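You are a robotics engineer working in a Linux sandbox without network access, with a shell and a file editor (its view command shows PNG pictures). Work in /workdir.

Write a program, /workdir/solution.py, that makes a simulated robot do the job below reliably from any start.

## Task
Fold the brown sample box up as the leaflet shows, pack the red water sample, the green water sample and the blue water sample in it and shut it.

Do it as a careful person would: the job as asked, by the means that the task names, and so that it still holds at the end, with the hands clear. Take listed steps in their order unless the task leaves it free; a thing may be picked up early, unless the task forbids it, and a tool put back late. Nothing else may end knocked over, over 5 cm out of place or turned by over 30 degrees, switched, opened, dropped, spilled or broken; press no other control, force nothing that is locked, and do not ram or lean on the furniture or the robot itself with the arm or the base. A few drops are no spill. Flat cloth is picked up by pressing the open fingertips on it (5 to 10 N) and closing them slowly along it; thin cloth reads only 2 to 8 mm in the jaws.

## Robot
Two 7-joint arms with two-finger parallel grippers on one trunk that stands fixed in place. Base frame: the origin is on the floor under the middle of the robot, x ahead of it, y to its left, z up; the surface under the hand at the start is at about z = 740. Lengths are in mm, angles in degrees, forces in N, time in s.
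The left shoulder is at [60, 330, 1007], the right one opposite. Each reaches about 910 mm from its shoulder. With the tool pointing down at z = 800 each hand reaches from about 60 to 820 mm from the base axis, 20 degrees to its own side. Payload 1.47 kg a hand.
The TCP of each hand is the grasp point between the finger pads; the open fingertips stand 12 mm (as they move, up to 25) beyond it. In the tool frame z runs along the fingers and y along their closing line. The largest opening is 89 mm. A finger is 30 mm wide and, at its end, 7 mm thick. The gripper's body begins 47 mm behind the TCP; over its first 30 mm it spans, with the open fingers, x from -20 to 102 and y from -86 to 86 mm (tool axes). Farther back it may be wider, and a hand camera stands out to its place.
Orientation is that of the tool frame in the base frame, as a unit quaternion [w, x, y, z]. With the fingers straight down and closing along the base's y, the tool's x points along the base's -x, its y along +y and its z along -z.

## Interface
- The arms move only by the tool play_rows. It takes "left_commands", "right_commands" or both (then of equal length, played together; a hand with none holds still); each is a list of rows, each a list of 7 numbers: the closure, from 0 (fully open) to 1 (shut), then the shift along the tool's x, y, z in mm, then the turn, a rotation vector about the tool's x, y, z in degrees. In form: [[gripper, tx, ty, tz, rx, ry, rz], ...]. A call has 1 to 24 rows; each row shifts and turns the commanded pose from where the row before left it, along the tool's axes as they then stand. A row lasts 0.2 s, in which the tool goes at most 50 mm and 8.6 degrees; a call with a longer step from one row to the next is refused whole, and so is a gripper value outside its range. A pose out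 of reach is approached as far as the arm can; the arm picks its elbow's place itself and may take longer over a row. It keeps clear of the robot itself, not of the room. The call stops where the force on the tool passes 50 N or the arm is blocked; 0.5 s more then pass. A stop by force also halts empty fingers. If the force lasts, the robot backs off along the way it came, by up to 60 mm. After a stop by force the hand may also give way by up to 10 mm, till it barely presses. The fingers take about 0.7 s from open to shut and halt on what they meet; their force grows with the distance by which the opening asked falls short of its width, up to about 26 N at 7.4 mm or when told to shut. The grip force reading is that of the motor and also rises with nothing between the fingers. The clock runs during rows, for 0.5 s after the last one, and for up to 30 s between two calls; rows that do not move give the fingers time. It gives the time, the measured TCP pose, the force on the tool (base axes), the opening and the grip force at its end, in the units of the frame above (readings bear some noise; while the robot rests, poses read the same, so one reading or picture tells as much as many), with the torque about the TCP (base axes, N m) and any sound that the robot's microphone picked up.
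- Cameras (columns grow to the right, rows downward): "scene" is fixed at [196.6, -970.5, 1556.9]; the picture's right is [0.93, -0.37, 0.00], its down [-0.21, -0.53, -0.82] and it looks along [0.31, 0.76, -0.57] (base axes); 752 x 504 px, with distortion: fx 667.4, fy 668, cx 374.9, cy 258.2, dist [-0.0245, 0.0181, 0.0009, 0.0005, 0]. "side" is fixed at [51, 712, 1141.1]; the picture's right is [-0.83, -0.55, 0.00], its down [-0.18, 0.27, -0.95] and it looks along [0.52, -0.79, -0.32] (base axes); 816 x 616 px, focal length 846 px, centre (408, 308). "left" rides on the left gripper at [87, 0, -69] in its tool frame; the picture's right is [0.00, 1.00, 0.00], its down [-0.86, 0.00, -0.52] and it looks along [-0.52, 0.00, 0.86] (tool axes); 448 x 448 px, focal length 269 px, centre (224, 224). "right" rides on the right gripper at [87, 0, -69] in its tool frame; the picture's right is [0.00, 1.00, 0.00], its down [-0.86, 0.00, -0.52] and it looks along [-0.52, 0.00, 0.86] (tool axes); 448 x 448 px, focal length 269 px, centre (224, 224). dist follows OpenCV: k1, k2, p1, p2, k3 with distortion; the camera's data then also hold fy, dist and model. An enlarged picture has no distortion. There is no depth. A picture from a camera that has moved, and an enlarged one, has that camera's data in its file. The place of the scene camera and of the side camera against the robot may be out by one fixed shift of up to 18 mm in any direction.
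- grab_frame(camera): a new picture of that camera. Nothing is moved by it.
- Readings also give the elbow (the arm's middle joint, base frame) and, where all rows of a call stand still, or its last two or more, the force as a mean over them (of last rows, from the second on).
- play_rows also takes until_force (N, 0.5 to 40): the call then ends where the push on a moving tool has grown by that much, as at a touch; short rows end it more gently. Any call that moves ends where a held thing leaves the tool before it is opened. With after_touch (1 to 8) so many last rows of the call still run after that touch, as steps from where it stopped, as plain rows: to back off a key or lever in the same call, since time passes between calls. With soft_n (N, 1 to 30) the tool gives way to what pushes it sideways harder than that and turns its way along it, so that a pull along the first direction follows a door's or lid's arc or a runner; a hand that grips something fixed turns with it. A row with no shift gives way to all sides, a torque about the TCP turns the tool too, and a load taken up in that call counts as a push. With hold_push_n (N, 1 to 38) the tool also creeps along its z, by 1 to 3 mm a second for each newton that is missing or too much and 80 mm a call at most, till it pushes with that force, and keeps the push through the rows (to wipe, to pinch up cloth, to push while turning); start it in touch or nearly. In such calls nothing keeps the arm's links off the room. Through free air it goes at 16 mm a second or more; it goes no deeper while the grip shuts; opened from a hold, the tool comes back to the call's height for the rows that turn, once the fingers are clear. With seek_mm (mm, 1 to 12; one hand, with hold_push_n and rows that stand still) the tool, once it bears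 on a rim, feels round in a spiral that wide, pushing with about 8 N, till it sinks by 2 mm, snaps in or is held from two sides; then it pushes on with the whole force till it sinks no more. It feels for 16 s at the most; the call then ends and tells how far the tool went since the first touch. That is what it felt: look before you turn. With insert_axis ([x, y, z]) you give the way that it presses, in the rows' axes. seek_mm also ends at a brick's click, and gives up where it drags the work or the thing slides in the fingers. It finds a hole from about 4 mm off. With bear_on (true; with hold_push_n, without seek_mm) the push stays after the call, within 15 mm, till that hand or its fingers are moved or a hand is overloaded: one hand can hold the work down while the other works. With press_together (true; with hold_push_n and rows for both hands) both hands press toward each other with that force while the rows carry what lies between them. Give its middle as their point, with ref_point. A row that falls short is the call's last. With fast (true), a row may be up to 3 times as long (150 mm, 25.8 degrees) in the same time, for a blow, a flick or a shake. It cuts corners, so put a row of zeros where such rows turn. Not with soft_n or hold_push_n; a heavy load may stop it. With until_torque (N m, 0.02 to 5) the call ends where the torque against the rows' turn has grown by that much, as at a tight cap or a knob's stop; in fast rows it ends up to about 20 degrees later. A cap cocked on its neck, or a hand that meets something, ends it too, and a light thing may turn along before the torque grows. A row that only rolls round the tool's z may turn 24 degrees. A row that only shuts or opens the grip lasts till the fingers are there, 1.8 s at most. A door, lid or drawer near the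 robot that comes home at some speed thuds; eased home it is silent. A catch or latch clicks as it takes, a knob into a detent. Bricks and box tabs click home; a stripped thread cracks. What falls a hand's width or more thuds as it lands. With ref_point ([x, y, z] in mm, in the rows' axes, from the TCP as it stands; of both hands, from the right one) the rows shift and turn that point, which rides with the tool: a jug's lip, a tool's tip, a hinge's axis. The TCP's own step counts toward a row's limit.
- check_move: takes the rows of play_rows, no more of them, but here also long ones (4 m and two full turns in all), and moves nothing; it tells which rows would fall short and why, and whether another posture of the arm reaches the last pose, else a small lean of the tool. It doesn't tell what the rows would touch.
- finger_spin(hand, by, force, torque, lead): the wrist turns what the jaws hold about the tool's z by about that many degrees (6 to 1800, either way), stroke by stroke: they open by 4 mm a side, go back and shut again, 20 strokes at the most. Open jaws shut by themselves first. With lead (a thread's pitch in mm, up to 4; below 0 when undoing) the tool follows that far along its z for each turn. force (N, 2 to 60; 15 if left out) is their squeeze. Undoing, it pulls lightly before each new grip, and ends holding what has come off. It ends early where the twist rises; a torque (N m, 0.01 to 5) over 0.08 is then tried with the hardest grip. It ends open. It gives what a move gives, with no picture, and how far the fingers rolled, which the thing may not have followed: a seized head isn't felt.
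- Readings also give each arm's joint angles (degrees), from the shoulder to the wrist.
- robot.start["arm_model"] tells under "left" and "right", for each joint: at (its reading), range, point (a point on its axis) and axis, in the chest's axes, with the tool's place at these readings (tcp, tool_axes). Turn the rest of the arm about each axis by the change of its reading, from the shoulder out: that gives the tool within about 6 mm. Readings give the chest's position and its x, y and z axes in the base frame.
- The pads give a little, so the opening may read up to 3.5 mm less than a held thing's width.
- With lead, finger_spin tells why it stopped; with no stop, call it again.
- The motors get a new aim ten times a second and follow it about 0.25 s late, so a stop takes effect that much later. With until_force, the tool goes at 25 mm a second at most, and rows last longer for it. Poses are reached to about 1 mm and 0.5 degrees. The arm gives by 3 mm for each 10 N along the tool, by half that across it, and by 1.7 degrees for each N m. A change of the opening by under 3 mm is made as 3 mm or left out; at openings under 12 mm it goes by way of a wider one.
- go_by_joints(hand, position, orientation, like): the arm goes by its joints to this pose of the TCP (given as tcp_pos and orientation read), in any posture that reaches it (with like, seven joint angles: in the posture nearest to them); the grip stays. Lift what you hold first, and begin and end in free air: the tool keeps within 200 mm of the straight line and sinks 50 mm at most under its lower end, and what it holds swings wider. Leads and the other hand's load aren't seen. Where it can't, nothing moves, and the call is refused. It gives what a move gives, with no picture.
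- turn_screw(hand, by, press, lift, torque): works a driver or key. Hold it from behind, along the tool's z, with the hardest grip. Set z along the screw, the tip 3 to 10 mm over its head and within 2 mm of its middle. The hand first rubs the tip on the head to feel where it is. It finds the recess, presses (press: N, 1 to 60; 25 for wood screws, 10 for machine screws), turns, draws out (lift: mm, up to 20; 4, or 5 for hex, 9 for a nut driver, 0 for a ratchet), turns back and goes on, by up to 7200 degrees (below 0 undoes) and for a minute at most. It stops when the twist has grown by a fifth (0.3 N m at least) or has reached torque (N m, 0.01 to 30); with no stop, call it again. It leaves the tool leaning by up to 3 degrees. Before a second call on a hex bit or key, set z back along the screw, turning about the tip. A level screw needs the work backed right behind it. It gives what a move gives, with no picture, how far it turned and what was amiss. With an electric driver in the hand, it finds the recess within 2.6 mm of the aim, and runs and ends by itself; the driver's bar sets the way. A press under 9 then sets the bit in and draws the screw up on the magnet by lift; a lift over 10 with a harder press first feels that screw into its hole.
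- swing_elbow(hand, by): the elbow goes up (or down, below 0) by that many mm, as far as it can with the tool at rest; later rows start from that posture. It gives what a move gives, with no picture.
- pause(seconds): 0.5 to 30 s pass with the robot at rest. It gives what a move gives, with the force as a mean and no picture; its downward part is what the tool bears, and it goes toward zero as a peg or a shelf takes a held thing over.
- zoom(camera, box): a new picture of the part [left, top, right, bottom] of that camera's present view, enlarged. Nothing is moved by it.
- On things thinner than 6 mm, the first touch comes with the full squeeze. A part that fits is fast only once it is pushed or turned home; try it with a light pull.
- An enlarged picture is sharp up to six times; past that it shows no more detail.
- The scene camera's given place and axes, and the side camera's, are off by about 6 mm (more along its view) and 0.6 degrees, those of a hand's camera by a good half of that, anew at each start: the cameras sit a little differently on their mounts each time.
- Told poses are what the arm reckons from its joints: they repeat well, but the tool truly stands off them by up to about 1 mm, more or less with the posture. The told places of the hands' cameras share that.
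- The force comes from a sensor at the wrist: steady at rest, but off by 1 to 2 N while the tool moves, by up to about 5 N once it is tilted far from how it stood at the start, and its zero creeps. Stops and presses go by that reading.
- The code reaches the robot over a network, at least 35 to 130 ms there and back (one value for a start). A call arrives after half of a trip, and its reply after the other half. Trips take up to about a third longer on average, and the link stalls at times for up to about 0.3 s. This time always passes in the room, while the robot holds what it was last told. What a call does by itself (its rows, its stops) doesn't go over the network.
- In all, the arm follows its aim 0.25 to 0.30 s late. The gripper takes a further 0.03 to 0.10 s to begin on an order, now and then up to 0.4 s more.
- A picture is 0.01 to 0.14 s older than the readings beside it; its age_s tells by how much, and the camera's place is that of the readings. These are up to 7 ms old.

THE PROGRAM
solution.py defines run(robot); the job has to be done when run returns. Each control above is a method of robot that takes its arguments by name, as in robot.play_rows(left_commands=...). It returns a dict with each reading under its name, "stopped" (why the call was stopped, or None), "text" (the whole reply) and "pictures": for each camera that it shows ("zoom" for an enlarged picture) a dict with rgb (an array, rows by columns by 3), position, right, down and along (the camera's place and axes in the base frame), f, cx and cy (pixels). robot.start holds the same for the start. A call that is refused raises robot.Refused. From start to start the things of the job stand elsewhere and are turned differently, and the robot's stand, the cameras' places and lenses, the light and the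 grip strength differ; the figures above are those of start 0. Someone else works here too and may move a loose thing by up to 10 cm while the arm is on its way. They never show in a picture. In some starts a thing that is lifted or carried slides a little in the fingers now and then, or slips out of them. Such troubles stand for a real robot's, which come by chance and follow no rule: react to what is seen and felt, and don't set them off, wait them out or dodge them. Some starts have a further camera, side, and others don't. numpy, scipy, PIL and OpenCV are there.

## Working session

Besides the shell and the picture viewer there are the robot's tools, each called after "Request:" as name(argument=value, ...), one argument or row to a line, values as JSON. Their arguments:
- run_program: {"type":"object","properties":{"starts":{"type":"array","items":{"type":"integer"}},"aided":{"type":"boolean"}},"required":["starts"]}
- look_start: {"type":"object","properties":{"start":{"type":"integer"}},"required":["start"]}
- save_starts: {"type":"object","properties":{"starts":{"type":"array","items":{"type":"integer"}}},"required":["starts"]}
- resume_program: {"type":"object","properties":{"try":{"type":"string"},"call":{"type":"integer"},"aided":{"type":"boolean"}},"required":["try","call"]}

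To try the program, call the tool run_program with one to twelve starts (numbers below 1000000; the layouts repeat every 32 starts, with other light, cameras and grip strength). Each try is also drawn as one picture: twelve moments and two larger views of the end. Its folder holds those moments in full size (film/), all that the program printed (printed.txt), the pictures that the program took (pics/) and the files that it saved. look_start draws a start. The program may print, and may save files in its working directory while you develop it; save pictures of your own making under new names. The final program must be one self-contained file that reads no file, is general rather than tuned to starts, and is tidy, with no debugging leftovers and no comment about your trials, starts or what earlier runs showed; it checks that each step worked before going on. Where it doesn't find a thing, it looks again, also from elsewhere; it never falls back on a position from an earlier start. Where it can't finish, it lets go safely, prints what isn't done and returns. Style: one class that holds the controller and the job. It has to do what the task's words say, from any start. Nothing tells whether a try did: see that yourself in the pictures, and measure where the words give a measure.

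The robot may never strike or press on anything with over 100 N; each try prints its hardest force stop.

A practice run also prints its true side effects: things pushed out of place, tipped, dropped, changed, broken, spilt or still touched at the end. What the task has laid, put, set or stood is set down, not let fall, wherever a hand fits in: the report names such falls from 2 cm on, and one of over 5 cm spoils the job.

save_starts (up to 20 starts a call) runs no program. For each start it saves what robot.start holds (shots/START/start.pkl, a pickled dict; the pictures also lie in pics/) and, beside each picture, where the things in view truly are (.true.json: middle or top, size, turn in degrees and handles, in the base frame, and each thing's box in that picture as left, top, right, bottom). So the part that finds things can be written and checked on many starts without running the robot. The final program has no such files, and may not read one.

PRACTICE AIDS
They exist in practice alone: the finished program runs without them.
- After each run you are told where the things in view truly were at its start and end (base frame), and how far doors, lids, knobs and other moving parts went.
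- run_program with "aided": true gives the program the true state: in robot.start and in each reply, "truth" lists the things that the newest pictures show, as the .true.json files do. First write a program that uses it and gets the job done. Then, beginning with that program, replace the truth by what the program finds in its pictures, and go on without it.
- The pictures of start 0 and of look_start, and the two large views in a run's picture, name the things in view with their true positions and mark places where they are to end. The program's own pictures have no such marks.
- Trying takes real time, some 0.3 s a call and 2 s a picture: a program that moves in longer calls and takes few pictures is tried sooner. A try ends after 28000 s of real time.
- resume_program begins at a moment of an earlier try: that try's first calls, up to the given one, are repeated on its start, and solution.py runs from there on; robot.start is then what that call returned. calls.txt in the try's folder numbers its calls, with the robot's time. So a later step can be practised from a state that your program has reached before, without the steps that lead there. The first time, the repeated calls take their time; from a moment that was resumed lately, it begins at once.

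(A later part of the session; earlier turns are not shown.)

```bash
cd /workdir && cat src/10_arms.py
```

```text
    def __init__(self, robot):
        self.robot, self.reading, self.model = robot, robot.start, robot.start["arm_model"]
        self.chest = vec(*self.reading["chest position"]), np.array(self.reading["chest axes"], float).T
        self.aim = {hand: self.pose(hand) for hand in HANDS}
        self.bearing, self.carrier, self.girth, self.shunned = set(), None, 68.0, []
        self.table, self.borders, self.leaflet = TABLE, [], None
        self.mounts = {hand: np.zeros(6) for hand in HANDS}
        self.centre, self.yaw, self.angles = vec(500, 0), 0.0, {}
        self.samples, self.packed, self.unseen = {}, set(), []
        self.todo, self.clicked, self.tab_presses = list(FOLDS), False, 0

    # ---- Arm control. A pose is (TCP, tool axes, opening). ----

    def pose(self, hand):
        w, x, y, z = self.reading[hand + "_orientation"]
        return (vec(*self.reading[hand + "_tcp_pos"]), Rotation.from_quat([x, y, z, w]).as_matrix(),
                float(np.clip(self.reading[hand + "_grip_width"], 0.0, FULL_OPEN)))

    def force(self, hand):
        return vec(*self.reading[hand + "_ft_force"])

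    def joints(self, hand):
        return vec(*self.reading[hand + "_joint angles"])

    def resync(self, hand):
        self.aim[hand] = self.pose(hand)[:2] + (self.aim[hand][2],)

    def play(self, tracks, **options):
        """Plays one pose per row for each hand; returns why it was stopped, or None."""
        count = max(map(len, tracks.values()))
        for first in range(0, count, 24):
            commands = {}
            for hand, track in tracks.items():
                rows = []
                for pose in (list(track) + [track[-1]] * (count - len(track)))[first:first + 24]:
                    point, axes, _ = self.aim[hand]
                    closure = np.clip(1 - pose[2] / FULL_OPEN, 0, 1)
                    rows.append([float(v) for v in (closure, *(axes.T @ (pose[0] - point)), *turn_of(axes.T @ pose[1]))])
                    self.aim[hand] = pose
                commands[hand + "_commands"] = rows
            self.reading = self.robot.play_rows(**commands, **options)
            self.clicked |= bool(re.search(r"^heard.*click", self.reading["text"], re.MULTILINE))
            if self.reading["stopped"]:
                row = re.search(r"row (\d+)", self.reading["stopped"])
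                self.rows_done = first + (int(row.group(1)) if row else len(rows))
                for hand, track in tracks.items():
                    self.aim[hand] = self.pose(hand)[:2] + (track[min(self.rows_done, len(track)) - 1][2],)
                return self.reading["stopped"]
        return None

    def stroke(self, hand, track):
        """Plays a track to its end; card may come and go between the fingers on the way."""
        while True:
            track = self.between(self.aim[hand], track[:1]) + list(track[1:])
            stop = self.play({hand: track})
            if stop is None:
                return
            if "held thing" not in stop:
                raise Trouble(f"the {hand} hand is blocked")
            track = track[min(self.rows_done, len(track) - 1):]

    @staticmethod
    def between(start, goals, step=45.0, degrees=8.0):
        """Rows along straight lines from `start` through the goals."""
        track = []
        for goal in goals:
            shift, rotation = goal[0] - start[0], turn_of(start[1].T @ goal[1])
            count = int(np.ceil(max(np.linalg.norm(shift) / step, np.linalg.norm(rotation) / degrees, 1)))
            for k in np.arange(1, count + 1) / count:
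                track.append((start[0] + k * shift, start[1] @ turn(k * rotation), start[2] + k * (goal[2] - start[2])))
            start = goal
        return track

    def move(self, hand, goals, step=45.0):
        self.stroke(hand, self.between(self.aim[hand], goals, step))

    def shifted(self, hand, shift):
        point, axes, opening = self.aim[hand]
        return point + shift, axes, opening

    def set_opening(self, hand, opening):
        self.play({hand: [self.aim[hand][:2] + (opening,)]})

    def wait(self, seconds):
        self.reading = self.robot.pause(seconds=seconds)

    def touch(self, hand, shift, force=3.0, step=2.0):
        """Moves by up to `shift` until something is felt; tells whether it was."""
        before, way = self.force(hand), unit(shift)
        if self.play({hand: self.between(self.aim[hand], [self.shifted(hand, shift)], step)}, until_force=force) is None:
            return False
        give = GIVE_ALONG if abs(way[2]) > 0.7 else GIVE_ACROSS
        self.aim[hand] = self.shifted(hand, way * give * max(0.0, (before - self.force(hand)) @ way))
        return True

    def give(self, hand):
        """How far a hand that presses down yields per newton."""
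        return np.clip((self.pose(hand)[0] - self.aim[hand][0])[2] / max(self.force(hand)[2], 5.0), GIVE_ALONG, GIVE_ACROSS)

    def bear_down(self, hand, force):
        """Presses straight down from just above a surface and keeps pressing."""
        down = [float(v) for v in -self.aim[hand][1][2]]
        for _ in range(3):
            self.play({hand: [self.aim[hand]] * 5}, hold_push_n=force, bear_on=True, insert_axis=down)
            self.resync(hand)
            self.aim[hand] = self.shifted(hand, -UP * GIVE_ALONG * self.force(hand)[2])
            self.bearing.add(hand)
            if self.force(hand)[2] > 0.7 * force:
                return
        raise Trouble("the holding hand finds nothing to press on")

    def miss(self, hand):
        """How far a hand is from its aim, a degree counting as two millimetres."""
        (point, axes, _), (aim, aim_axes, _) = self.pose(hand), self.aim[hand]
        return max(np.linalg.norm(point - aim), 2 * np.linalg.norm(turn_of(axes.T @ aim_axes)))

    def settle(self, hands):
        """At rest in free air the readings show the true commanded pose; returns the hands that have fallen well short."""
        if any(self.miss(hand) > 1.5 for hand in hands):
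            self.wait(0.5)
        short = [hand for hand in hands if self.miss(hand) > 4.0]
        for hand in hands:
            if self.miss(hand) > 1.5:
                self.resync(hand)
        return short

    # ---- Kinematics, for choosing how to hold the hands. ----

    def forward(self, hand, joints):
        """TCP, tool axes, joint points and joint axes for a batch of joint angles."""
        model = self.model[hand]
        count = len(joints)
        rotation, shift = np.tile(self.chest[1], (count, 1, 1)), np.tile(self.chest[0], (count, 1))
        points, axes = [], []
        for k in range(7):
            point, axis = vec(*model["point"][k]), unit(model["axis"][k])
            points.append(rotation @ point + shift)
            axes.append(rotation @ axis)
            rotation = rotation @ turn(np.outer(joints[:, k] - model["at"][k], axis))
            shift = points[-1] - rotation @ point
        return (rotation @ vec(*model["tcp"]) + shift, rotation @ np.array(model["tool_axes"]).T,
                np.stack(points, 1), np.stack(axes, 1))

    def inverse(self, hand, poses):
        """Elbow-up joint angles for each pose, the joint points, and a margin that is negative out of reach."""
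        goal, goal_axes = np.array([p[0] for p in poses]), np.array([p[1] for p in poses])
        model = self.model[hand]
        shoulder = self.chest[0] + self.chest[1] @ model["point"][0]
        sense = np.sign(model["axis"][0][2])
        wrist = goal - 247.0 * goal_axes[:, :, 2] - shoulder
        bearing = np.degrees(np.arctan2(wrist[:, 1], wrist[:, 0]))
        joints = np.tile(vec(0, 10, 0, 110, 0, 60, 0), (len(poses), 1))
        joints[:, 0] = sense * bearing
        seed_axes = self.forward(hand, joints)[1]
        roll = np.einsum("nij,ni->nj", seed_axes, goal_axes[:, :, 0])
        joints[:, 6] = sense * np.degrees(np.arctan2(roll[:, 1], roll[:, 0]))
        free = [0, 1, 3, 4, 5, 6]
        for _ in range(18):
            tcp, axes, points, joint_axes = self.forward(hand, joints)
            error = np.hstack([goal - tcp, 200 * np.radians(turn_of(goal_axes @ axes.transpose(0, 2, 1)))])
            jacobian = np.concatenate([np.cross(joint_axes, tcp[:, None] - points), 200 * joint_axes], 2)[:, free]
            normal = jacobian @ jacobian.transpose(0, 2, 1) + 100.0 * np.eye(6)
            change = np.degrees(np.linalg.solve(normal, jacobian @ error[:, :, None])[:, :, 0])
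            joints[:, free] += change / np.maximum(1, np.abs(change).max(1, keepdims=True) / 25)
        joints[:, 6] = wrap(joints[:, 6])
        limits = np.array(model["range"])
        margin = np.minimum(joints - limits[:, 0], limits[:, 1] - joints).min(1)
        stretch = np.linalg.norm(points[:, 5] - points[:, 1], axis=1)
        margin = np.min([margin, 636.0 - stretch, 8.0 + 0.7 * np.maximum(joints[:, 5], 0.0)], 0)  # a straight wrist may flip
        miss = np.linalg.norm(error, axis=1)
        return joints, points, np.where(miss > 3, -10 - miss, margin)

    def arm_balls(self, pose, points=None):
        """Balls in the base frame that cover the hand and, given the joint points, the forearm with room to spare."""
        balls = hand_balls(pose[2])
        balls[:, :3] = balls[:, :3] @ pose[1].T + pose[0]
        if points is None:
            return balls
        along = points[3] - points[5]
        bend = points[3] + 77.0 * unit(np.cross(along, np.cross(points[3] - points[1], along)))
        forearm = [*np.linspace(points[5], bend, 6), points[3]]
        return np.vstack([balls, np.column_stack([forearm, np.full(len(forearm), self.girth)])])

    def arm_at(self, hand, pose):
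        return self.arm_balls(pose, self.inverse(hand, [pose])[1][0])

    def rate(self, hand, options, obstacles=None):
        """For each option (a list of poses, entered from above): its margin to the arm's limits and to obstacles,
        and the arm's balls over the first pose and at each pose."""
        height = self.headroom()
        options = [[self.raised(option[0], height), *option] for option in options]
        joints, points, margins = self.inverse(hand, [pose for option in options for pose in option])
        rated, first = [], 0
        for option in options:
            part = slice(first, first + len(option))
            margin = margins[part].min() if np.ptp(joints[part, 6]) < 200 else -10.0
            if any(arm == hand and np.linalg.norm((option[0][0] - point)[:2]) < 25 and np.trace(axes.T @ option[0][1]) > 2.9
                   for arm, point, axes in self.shunned):
                margin = min(margin, 1.0)
            first, balls = part.stop, None
            if margin > 0:
                balls = np.array([self.arm_balls(pose, p) for pose, p in zip(option, points[part])])
                margin = min(margin, self.room_gap(balls.reshape(-1, 4)))
            if obstacles is not None and margin > 0:
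                margin = min(margin, 4 * gap_between(balls, obstacles))
            rated.append((margin, balls))
        return rated

    def efforts(self, hand, options):
        """A small cost for turning the wrist from where it is to the start of each option."""
        return 0.02 * np.abs(self.inverse(hand, [option[0] for option in options])[0][:, 6] - self.joints(hand)[6])

    def choose_one(self, options, obstacles=(), costs=0.0):
        """The best option for either hand while the other one rests, or None."""
        best = None
        for hand, other in (HANDS, HANDS[::-1]):
            rated = self.rate(hand, options, np.vstack([*obstacles, self.arm_at(other, self.rest_pose(other))]))
            for index, ((margin, _), cost) in enumerate(zip(rated, self.efforts(hand, options) + costs)):
                score = min(margin, 20.0) - cost
                if margin > 0 and (best is None or score > best.score):
                    best = SimpleNamespace(score=score, hand=hand, index=index)
        return best

    def beside(self, hand, options, other, pose):
        """The margin of each option of a hand while the other one stands at `pose`."""
        obstacle = self.arm_at(other, pose)
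        return [min(margin, gap_between(balls, obstacle), 25.0) if margin > 0 else margin
                for margin, balls in self.rate(hand, options)]

    def choose_pair(self, step):
        """The best way to share a step between a working hand and a holding hand, or None."""
        best, obstacles = None, self.box_balls()
        for worker, holder in (HANDS, HANDS[::-1]):
            works = self.rate(worker, step.options)
            if max(margin for margin, _ in works) <= 0:
                continue
            costs = self.efforts(holder, step.holds) - [0.2 * opening for (_, _, opening), in step.holds]
            holds = list(zip(self.rate(holder, step.holds, obstacles), costs))
            for index, ((work_margin, work_balls), effort) in enumerate(zip(works, self.efforts(worker, step.options))):
                if work_margin > 0 and step.helps:
                    work_margin = min(work_margin, max(self.beside(holder, step.helps[index], worker, step.options[index][-1])))
                for hold, ((hold_margin, hold_balls), hold_effort) in enumerate(holds):
                    margin, cost = min(work_margin, hold_margin, 30.0), effort + hold_effort
                    if margin > 0 and (best is None or margin - cost > best.score):
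                        margin = min(margin, gap_between(work_balls[0], hold_balls[0]),
                                     gap_between(work_balls[:step.held and step.held + 1], hold_balls[1]))
                        if margin > 0 and (best is None or margin - cost > best.score):
                            best = SimpleNamespace(score=margin - cost, margin=margin, worker=worker, index=index,
                                                   holder=holder, hold=hold, balls=np.vstack([work_balls, hold_balls]))
        return best

    def room_gap(self, balls):
        """How clear the balls are of the leaflet and the table; low fingertips must have the table under them."""
        bottoms = balls[:, 2] - balls[:, 3] - self.table
        return min((self.off_leaflet(balls[:, :3]) - balls[:, 3]).min(), 2 * bottoms[balls[:, 3] > 8].min(),
                   2 * self.on_table(balls[bottoms < 9]).min(initial=999.0))

    # ---- Travel through free air. ----

    def raised(self, pose, height):
        """The pose lifted until no part of the hand is lower than `height` over the table."""
        balls = self.arm_balls(pose)
        lift = self.table + height - (balls[:, 2] - balls[:, 3]).min()
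        return pose[0] + UP * max(lift, 0.0), pose[1], pose[2]

    def flight(self, hand, stops):
        """Rows through the stops, the wrist turning the way round that its last joint allows."""
        rolls = self.inverse(hand, stops)[0][:, 6]
        rolls[0] += 360 * np.round((self.joints(hand)[6] - rolls[0]) / 360)
        sense = -np.sign(self.model[hand]["axis"][0][2])
        track = []
        for a, b, roll in zip(stops, stops[1:], np.diff(rolls)):
            (spin, lean), (end_spin, end_lean) = spin_and_lean(a[1]), spin_and_lean(b[1])
            change = sense * roll + wrap(end_spin - spin - sense * roll)
            rotation = abs(change) + np.linalg.norm(end_lean - lean)
            count = int(np.ceil(max(np.linalg.norm(b[0] - a[0]) / 32.0, rotation / 8.2, 1)))
            for k in np.arange(1, count + 1) / count:
                track.append((a[0] + k * (b[0] - a[0]), tool_axes(spin + k * change, lean + k * (end_lean - lean)), b[2]))
        return track

    def rest_pose(self, hand, like=None):
        side = 1 if hand == "left" else -1
        like = like or self.aim[hand]
        point = vec(300, side * 400, self.table + 280)
        bearing = heading(point[:2] - SHOULDERS[hand])
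        spin = bearing + np.clip(wrap(spin_and_lean(like[1])[0] - bearing), -140, 140)
        return point, tool_axes(spin), like[2]

    def lift_off(self, hands, height=None):
        """Lifts the hands straight up."""
        tracks, height = {}, height or self.headroom()
        for hand in hands:
            goal = self.raised(self.aim[hand], height)
            if goal[0][2] > self.aim[hand][0][2] + 1:
                ease = [self.shifted(hand, 12 * UP)] if hand in self.bearing else []
                tracks[hand] = self.between(self.aim[hand], ease + [goal])
        if tracks:
            self.play(tracks)
            self.bearing -= set(tracks)
            self.settle(tracks)

    def plan_flight(self, goals, height):
        """The shortest roomy way, or else the roomiest: the room that the arms have at each row, and the hands' tracks."""
        ways, best = [], None
        for hand in HANDS:
            start, tracks = self.aim[hand], [[self.aim[hand]]]
            if hand in goals:
                detour = vec(370, -250 * SIDES[hand], self.table + 230), *self.rest_pose(hand, goals[hand])[1:]
                routes = [[], [detour], [(detour[0], *start[1:]), detour]]
                tracks = [[start] + [self.raised(pose, height) for pose in self.flight(hand, [start, *route, goals[hand]])]
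                          for route in routes]
            ways.append([])
            for track in tracks:
                balls = map(self.arm_balls, track, self.inverse(hand, track)[1])
                rows = [SimpleNamespace(pose=pose, balls=b, room=self.room_gap(b)) for pose, b in zip(track, balls)]
                ways[-1] += [rows[:1] * delay + rows for delay in ((0, 8, 20) if hand in goals else (0,))]
        for pair in sorted(itertools.product(*ways), key=lambda pair: max(map(len, pair))):
            pair = [way + way[-1:] * (max(map(len, pair)) - len(way)) for way in pair]
            gaps = vec(*(min(gap_between(a.balls, b.balls), a.room, b.room) for a, b in zip(*pair)))
            if best is None or gaps.min() > best[0].min() + 1:
                best = gaps, {hand: [row.pose for row in way] for hand, way in zip(HANDS, pair) if hand in goals}
            if gaps.min() > ROOMY:
                break
        return best

    def draw_apart(self, hands, height):
        """Eases raised hands away from the other arm until all of them have room to rise and to fly."""
        for _ in range(8):
            poses = {hand: self.raised(self.aim[hand], height) if hand in hands else self.aim[hand] for hand in HANDS}
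            balls = {hand: self.arm_at(hand, pose) for hand, pose in poses.items()}
            moves = [(gap_between(*balls.values()) + 2, None, None)]
            for hand, other in (HANDS, HANDS[::-1]):
                if hand in hands and poses[hand][0][2] < self.aim[hand][0][2] + 5:
                    for shift in 25 * vec(UP, *map(level, range(0, 360, 45))):
                        moved = self.arm_at(hand, self.shifted(hand, shift))
                        moves.append((min(gap_between(moved, balls[other]), self.room_gap(moved)), hand, shift))
            _, hand, shift = max(moves, key=lambda move: move[0])
            if hand is None or moves[0][0] > 2 * ROOMY:
                break
            self.touch(hand, shift, 12.0, 10.0)
            self.settle([hand])
        self.lift_off(hands, height)

    def travel(self, goals, height=None, gentle=False):
        """Brings the hands over their goals, at least `height` above the table all the way; where room is tight they feel their way."""
        height = height or self.headroom()
        goals = {hand: self.raised(goal, height) for hand, goal in goals.items()}
        for _ in range(3):
            self.lift_off(goals, height)
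            gaps, tracks = self.plan_flight(goals, height)
            if gaps.min() < min(ROOMY, gaps[-1] - 3):
                self.draw_apart(goals, height)
                gaps, tracks = self.plan_flight(goals, height)
            for tight, rows in itertools.groupby(range(1, len(gaps)), lambda k: gaps[k - 1:k + 2].min() < ROOMY):
                rows = list(rows)
                if tight or gentle:
                    stop = self.play({hand: self.between(self.aim[hand], [track[k] for k in rows], degrees=8.3) for hand, track in tracks.items()},
                                     **{"until_force": 12.0} if tight else {})
                else:
                    stop = self.play({hand: [track[k] for k in rows[::-2][::-1]] for hand, track in tracks.items()}, fast=True)
                if stop:
                    raise Trouble(stop)
            short = self.settle(goals)
            if not short:
                return
            if not self.untwist(goals):
                self.raise_elbows()
        self.girth += 8.0
        self.shunned += [(hand, *goals[hand][:2]) for hand in short]
        raise Trouble("a hand does not get to its place")

    def raise_elbows(self):
        """The arms let their elbows drift sideways, whereas the plans count on raised ones."""
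        for hand in HANDS:
            drift = self.inverse(hand, [self.pose(hand)])[1][0, 3] - self.reading[hand + "_elbow"]
            if np.linalg.norm(drift) > 70 and drift[2] > 5:
                self.reading = self.robot.swing_elbow(hand=hand, by=float(drift[2]))

    def untwist(self, hands):
        """Returns an arm that has wound up its wrist or shoulder to the planned posture; tells whether one had."""
        twisted = [hand for hand in hands if np.abs(self.joints(hand) - self.inverse(hand, [self.pose(hand)])[0][0]).max() > 48]
        self.lift_off(twisted, self.headroom() + 90)
        for hand in twisted:
            rest = self.rest_pose(hand)
            x, y, z, w = Rotation.from_matrix(rest[1]).as_quat().tolist()
            with suppress(self.robot.Refused):
                self.reading = self.robot.go_by_joints(hand=hand, position=rest[0].tolist(), orientation=[w, x, y, z],
                                                       like=self.inverse(hand, [rest])[0][0].tolist())
            self.resync(hand)
        return bool(twisted)
```

```bash
cd /workdir && cat src/30_fold.py
```

```text
    # ---- Folding: one hand bears on the blank while the other works. ----

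    @staticmethod
    def step(options, holds, force, work, helps=None, held=None):
        """A step: the working hand's options, the poses from which the other hand may bear down with `force`, and
        `work(hand, option's index)`. `helps` lists for each option how the other hand may join in at its end;
        that hand then holds only during the first `held` poses."""
        return SimpleNamespace(options=options, holds=holds, force=force, work=work, helps=helps, held=held)

    def step_for(self, name):
        s = SIDES.get(name.split()[0])
        if name.endswith("side"):
            return self.raise_panel(name, 163.0, 12.0, [self.at(-s * x, 0) for x in (60, 45, 30)])
        if name.endswith("wing"):
            return self.raise_panel(name, 165.0, 8.0, [self.at(-s * x, 186) for x in (60, 45, 30)])
        if name == "flap":
            return self.raise_panel(name, 100.0, 8.0, [self.at(0, y) for y in (128, 140)])
        if name.endswith("ear"):
            return self.fold_ear(name)
        return {"inner wall": self.crease_inner, "front wall": self.raise_front, "wall top": self.latch_front,
                "back wall": self.raise_lid, "lid": self.shut_lid}[name]()

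    @staticmethod
    def tip_pose(point, away, lean, camera, opening=0.0):
        """The hand, leaning `away`, with the lowest edge of its tips at `point`."""
        corner = (FINGER_HALF if camera % 180 == 0 else FINGER_THICK) * (cos(lean) * away - sin(lean) * UP) * (lean > 0)
        return grip_pose(point - corner, tool_axes(heading(away) + camera, lean * away), opening)

    def hold_options(self, points, away, leans=(0, 20, 40), cameras=(0, 90, 180, 270), openings=(0.0,)):
        """Poses just over the given points of the blank, leaning `away` more or less; open tips must both come down."""
        return [[self.tip_pose(point + (CARD + 4.0) * UP, away, lean, camera, opening)]
                for point, lean, camera, opening in itertools.product(points, leans, cameras, openings)
                if not (opening and lean and camera % 180)]

    # A lane is the upright plane in which a hand works: (point under the crease, way out to the edge, hand's axes).

    @staticmethod
    def lanes(crease, out):
        """The hand may have its camera to either side."""
        return [(crease, out, tool_axes(heading(out) + camera)) for camera in (90, 270)]

    @staticmethod
    def pad_pose(lane, u, z, lean=6.0, opening=70.0):
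        """The open hand, leaning outwards, with the lower end of its outer pad at (u, z)."""
        crease, out, axes = lane
        tilt = turn(np.cross(UP, lean * out))
        low = (FINGER_HALF - 3.0) * abs(axes[2, 0]) * (tilt @ UP)
        return grip_pose(crease + u * out + z * UP + low, tilt @ axes, opening, out)

    def push_pose(self, lane, lengths, angles, lean, opening, inset=10.0):
        """The outer pad behind a row of panels at the given angles, its tip `inset` short of the free edge."""
        def along(angle):
            return vec(cos(angle), sin(angle))

        slopes = np.cumsum(angles)
        face = max(slopes[-1], 90.0 - lean)
        edge = CARD / 2 * (along(90) + along(slopes[-1] - 90)) + sum(n * along(a) for n, a in zip(lengths, slopes))
        normal = along(face - 90)
        clear = -min(normal @ (across * along(-lean) + up * along(90 - lean)) for across, up in ((0, 1.4), (2, 0), (7, 0)))
        snug = np.interp(slopes[-1], [40, 70], [2.0, 0.0]) * along(slopes[-1])
        return self.pad_pose(lane, *(edge - snug - inset * along(face) + clear * normal), lean, opening)

    @staticmethod
    def stages(table, steps):
        """Values between the rows of a table, changing by at most `steps` at a time."""
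        table = np.array(table, float)
        rows = [table[0]]
        for a, b in zip(table, table[1:]):
            rows += list(np.linspace(a, b, int(np.ceil(np.max(np.abs(b - a) / steps))) + 1)[1:])
        return rows

    def catch_edge(self, hand, lane, reach, clear=7.0, grip=12.0, stops=()):
        """Lifts a flat panel by the pad's friction on its edge; returns the lane, corrected by what was felt.
        The push on the edge is set to `grip` anew after the rows given as `stops`."""
        crease, out, axes = lane
        for _ in range(3):
            self.move(hand, [self.pad_pose(lane, reach + clear, 5)])
            if not self.touch(hand, -9 * UP, 2.0):
                raise Trouble("there is no table beside the edge of the card")
            floor = self.pose(hand)[0][2] - self.pad_pose(lane, 0, 0)[0][2]
            if abs(floor + crease[2] - self.table) > 2.5:
                self.table = crease[2] + floor
            floor += 0.8 if floor < -0.7 else -0.4
            free, depth = self.force(hand), 4.5
            for _ in range(5):
                self.move(hand, [self.pad_pose(lane, reach - depth, floor)], 3.0)
                push = (self.force(hand) - free) @ out
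                if push > BITE - 2.0:
                    break
                depth += 0.7 * (BITE - push)
            edge = (self.pose(hand)[0] - self.pad_pose(lane, 0, 0)[0]) @ out
            give = np.clip((edge - reach + depth) / max(push, 1.0), 0.5, 1.0)
            more = 0.0
            for angles in np.split(np.arange(5.0, 46.0, 5.0), stops):
                lifted = []
                for a in angles:
                    load = turn(a * UP) @ vec(np.interp(a, [0, 15], [BITE, grip]) + more, -np.interp(a, [0, 10, 40], [0, 2.5, 4]), 0)
                    lifted.append(self.pad_pose(lane, edge - reach * (1 - cos(a)) - give * load[0],
                                                floor + reach * sin(a) - GIVE_ALONG * load[1]))
                self.stroke(hand, lifted)
                more += np.clip(grip - (self.force(hand) - free) @ (cos(a) * out + sin(a) * UP), -4, 4)
            if (self.force(hand) - free) @ out > 1.8:
                return crease + (edge - reach + 1.6) * out + floor * UP, out, axes
            self.move(hand, [self.pad_pose(lane, reach + clear + 3, 0.7 * reach + 4)], 12.0)
        raise Trouble("the edge of the card cannot be lifted")

    def push_panel(self, hand, lane, reach, track):
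        """Lets a lifted edge go, brings the pad down outside it and in behind it, and pushes it along the track."""
        point, axes, opening = track[0]
        self.move(hand, [self.pad_pose(lane, reach + 10, max(0.8 * reach, self.aim[hand][0][2] - self.pad_pose(lane, 0, -3)[0][2]))], 12.0)
        self.move(hand, [(point + 14 * lane[1] + 12 * UP, axes, opening), (point + 10 * lane[1], axes, opening)], 9.0)
        self.move(hand, track[:1], 4.0)
        self.stroke(hand, track[1:])

    def raise_panel(self, name, angle, dwell, hold_points):
        """Takes a side, a wing or the flap by its edge and holds it bent over to `angle`, since card springs back."""
        _, crease, out, outline = PANELS[name]
        reach, start = max((np.array(outline) - crease) @ out), self.angles.get(name, 0.0)
        lanes = self.lanes(self.at(*crease), self.way(*out))

        def bend(lane):
            table = [(np.degrees(np.arcsin(12.5 / reach)), 15, 70), (50, 18, 60), (100, 18, 30), (angle, 10 if angle < 150 else 4, 30)]
            rows = [row for row in self.stages(table, [8, 6, 10]) if row[0] > min(start, 90) - 25]
            return [self.push_pose(lane, [reach], row[:1], *row[1:]) for row in rows]

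        def work(hand, index):
            lane = lanes[index] if start > 20 else self.catch_edge(hand, lanes[index], reach)
            track = bend(lane)
            self.push_panel(hand, lane, reach, track)
            self.wait(dwell)
            self.move(hand, track[:-11:-2], 15.0)

        options = [[self.pad_pose(lane, reach + 7, 60 if start > 20 else 5), self.pad_pose(lane, reach + 14, 14), *bend(lane)[::-7]]
                   for lane in lanes]
        aways = [turn(aside * UP) @ -self.way(*out) for aside in ((0,) if self.has_side_up() else (0, -70, 70))]
        return self.step(options, [hold for away in aways for hold in self.hold_options(hold_points, away)], HOLD, work)

    def fold_ear(self, name, angle=162.0):
        """Sweeps an ear round its crease until it nearly lies on the side. The finger slides up on it while it
        crosses the tabs' slot, since an ear that is dragged inwards or down catches there."""
        side, end, _ = name.split()
        s, t = SIDES[side], 1 if end == "back" else -1
        slope = 1 / np.tan(np.radians(self.angles[side + " side"]))
        start = min(self.angles.get(name, 0.0), -12.0)
        inward, onward = self.way(-s, 0), self.way(0, t)
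        frames = [tool_axes(self.yaw + camera) for camera in (0, 180)]

        def pose(psi, axes, clear=0.0):
            radius, tip = (np.interp(psi, [0, 55, 104, 130, 160], values) for values in ([42, 38, 26, 37, 37], [16, 16, 28, 20, 18]))
            hinge = self.at(s * (HALF_X + (tip - CARD / 2) * slope + clear), t * EAR_HINGE, tip)
            along, normal = cos(psi) * onward + sin(psi) * inward, sin(psi) * onward - cos(psi) * inward
            behind = CARD / 2 + FINGER_HALF * abs(cos(psi)) + FINGER_THICK * abs(sin(psi))
            return grip_pose(hinge + radius * along + behind * normal, axes, 0.0)

        def work(hand, index):
            self.move(hand, [pose(psi, frames[index]) for psi in np.linspace(start, angle, 14)], 9.0)
            self.wait(2.0)
            self.move(hand, [pose(psi, frames[index]) for psi in np.linspace(angle, 70, 6)], 15.0)

        options = [[pose(start, axes, 14 + 27 * max(slope, 0)), pose(90, axes), pose(angle, axes)] for axes in frames]
        holds = self.hold_options([self.at(0, y) for y in (135, 175, 210)], self.way(0, 1), openings=(80.0, 0.0))
        if t > 0:
            holds += self.hold_options([self.at(0, -35)], self.way(0, -1), openings=(50.0, 0.0))
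        return self.step(options, holds, 24.0, work)

    def crease_inner(self):
        """Creases the inner wall alone. The pad slides down on its edge, which keeps the wall top flat on the table."""
        out, reach = self.way(0, -1), 42.0
        lanes = self.lanes(self.at(0, -116.5), out)

        def bend(lane):
            table = [(62, 0, 70, 9), (80, -8, 70, 15), (100, -10, 60, 18), (135, -10, 50, 20), (160, 0, 50, 16)]
            return [self.push_pose(lane, [reach], row[:1], *row[1:]) for row in self.stages(table, [6, 4, 10, 3])]

        def work(hand, index):
            lane = self.catch_edge(hand, lanes[index], reach, grip=17.0, stops=(3, 5))
            track = bend(lane)
            self.stroke(hand, track)
            self.wait(6.0)
            self.move(hand, [track[-6], self.pad_pose(lane, 5, 24, -8, 60), self.pad_pose(lane, 24, 36, 0)], 12.0)

        options = [[self.pad_pose(lane, reach + 7, 5), *bend(lane)[::-6]] for lane in lanes]
        return self.step(options, self.hold_options([self.at(0, y) for y in (35, 50)], -out), HOLD, work)

    def raise_front(self):
        """Takes the front wall by the creased corner and raises it."""
        out, reach = self.way(0, -1), 51.0
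        lanes = self.lanes(self.at(0, -HALF_Y), out)

        def bend(lane):
            return [self.push_pose(lane, [reach], row[:1], *row[1:]) for row in self.stages([(15, 15, 70), (50, 20, 80), (96, 22, 80)], 8.0)]

        def work(hand, index):
            lane = self.catch_edge(hand, lanes[index], reach, clear=24.0)
            track = bend(lane)
            self.push_panel(hand, lane, reach, track)
            self.wait(4.0)
            self.move(hand, track[:2:-2], 15.0)
            self.move(hand, [self.shifted(hand, 15 * out + 25 * UP)], 25.0)

        options = [[self.pad_pose(lane, reach + 24, 5), *bend(lane)[::-5]] for lane in lanes]
        return self.step(options, self.hold_options([self.at(0, y) for y in (35, 50)], -out), HOLD, work)

    def await_slack(self, hand, pose):
        """Gives card that binds the time to slide, so that the hand gets near the pose without forcing it."""
        for _ in range(4):
            if np.linalg.norm(self.pose(hand)[0] - pose[0]) < 9 and self.pose(hand)[2] < max(pose[2], 7) + 5:
                return
            self.wait(2.0)
        if np.linalg.norm(self.force(hand)) > 22 or self.pose(hand)[2] > pose[2] + 22:
            raise Trouble("the inner wall binds")

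    def latch_front(self):
        """Pinches the inner wall against the front wall; the other hand then presses the tabs into their slots."""
        out = self.way(0, -1)
        plans = list(itertools.product(self.lanes(self.at(0, -HALF_Y), out), (-45, 45)))
        tilts = list(itertools.product((50, 90), (20, 35, 50), (0, 90, 180, 270)))

        def pinch(lane, x):
            table = [(40, 22, 20, FULL_OPEN), (20, 26, 28, FULL_OPEN), (1.5, 38, 36, FULL_OPEN), (1.5, 38, 36, 42),
                     (1.5, 30, 30, 40), (1.5, 18, 24, 35), (1.5, 13, 15, 27), (1.5, 12, 6, 16), (1.5, 12, 0, 2)]
            lane = (lane[0] + self.way(x, 0), out, turn(-20.0 * np.sign(x) * out) @ lane[2])
            track = [self.pad_pose(lane, *row) for row in self.stages(table, [6, 4, 5, 7])]
            return [(track[0][0] + 15 * out + 65 * UP, *track[0][1:]), *track]

        def presses(x):
            return [[self.tip_pose(self.at(-1.2 * x, -64.3 + (0, -2, 2)[self.tab_presses % 3], 56), self.way(-np.sign(x) * sin(aside), cos(aside)), lean, camera)]
                    for aside, lean, camera in tilts]

        def work(hand, index):
            track, presser, self.clicked = pinch(*plans[index]), HANDS[hand == "left"], False
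            self.move(hand, track[1:2], 20.0)
            self.stroke(hand, track[2:-12])
            for k in range(-12, 0, 3):
                self.stroke(hand, track[k:][:3])
                self.await_slack(hand, track[k:][2])
            options = presses(plans[index][1])
            margins = vec(*self.beside(presser, options, hand, self.pose(hand)))
            if margins.max() < -3:
                raise Trouble("there is no room for the second hand")
            costs = self.efforts(presser, options) + [(90 - aside) / 4 + 4 * abs(cos(camera)) for aside, _, camera in tilts]
            press = options[np.argmax(np.where(margins > 0, margins - costs, margins - 50))][0]
            self.travel({presser: press}, 65.0)
            press = press[0] + (self.pose(hand)[0] - track[-1][0]) @ out * out, *press[1:]
            self.move(presser, [press], 10.0)
            free = self.force(presser)
            self.touch(presser, -14 * UP, 3.0)
            for _ in range(10):
                rooms = {presser: SEAT - self.force(presser)[2], hand: 0.6 * SEAT - self.force(hand)[2]}
                if self.clicked or rooms[presser] < 2 or self.pose(presser)[0][2] < press[0][2] - 18:
                    break
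                stride = 3.0 if rooms[presser] > SEAT - 9 else 14.0
                aims = {h: self.shifted(h, -min(stride, self.give(h) * rooms[h]) * UP) for h in HANDS}
                aims[presser] = aims[presser][0] + 0.3 * ((self.force(presser) - free) @ out) * out, *aims[presser][1:]
                if self.play({h: self.between(self.aim[h], [aims[h]], stride / 1.9) for h in HANDS}):
                    break
            self.stroke(hand, [self.pose(hand)[:2] + (24.0,)] * 5)
            self.move(presser, [press], 12.0)
            self.tab_presses += 1

        options = [[track[0], *track[::-9][::-1]] for track in (pinch(*plan) for plan in plans)]
        helps = [presses(x) for _, x in plans]
        return self.step(options, self.hold_options([self.at(0, y) for y in (35, 50)], -out), HOLD, work, helps)
```

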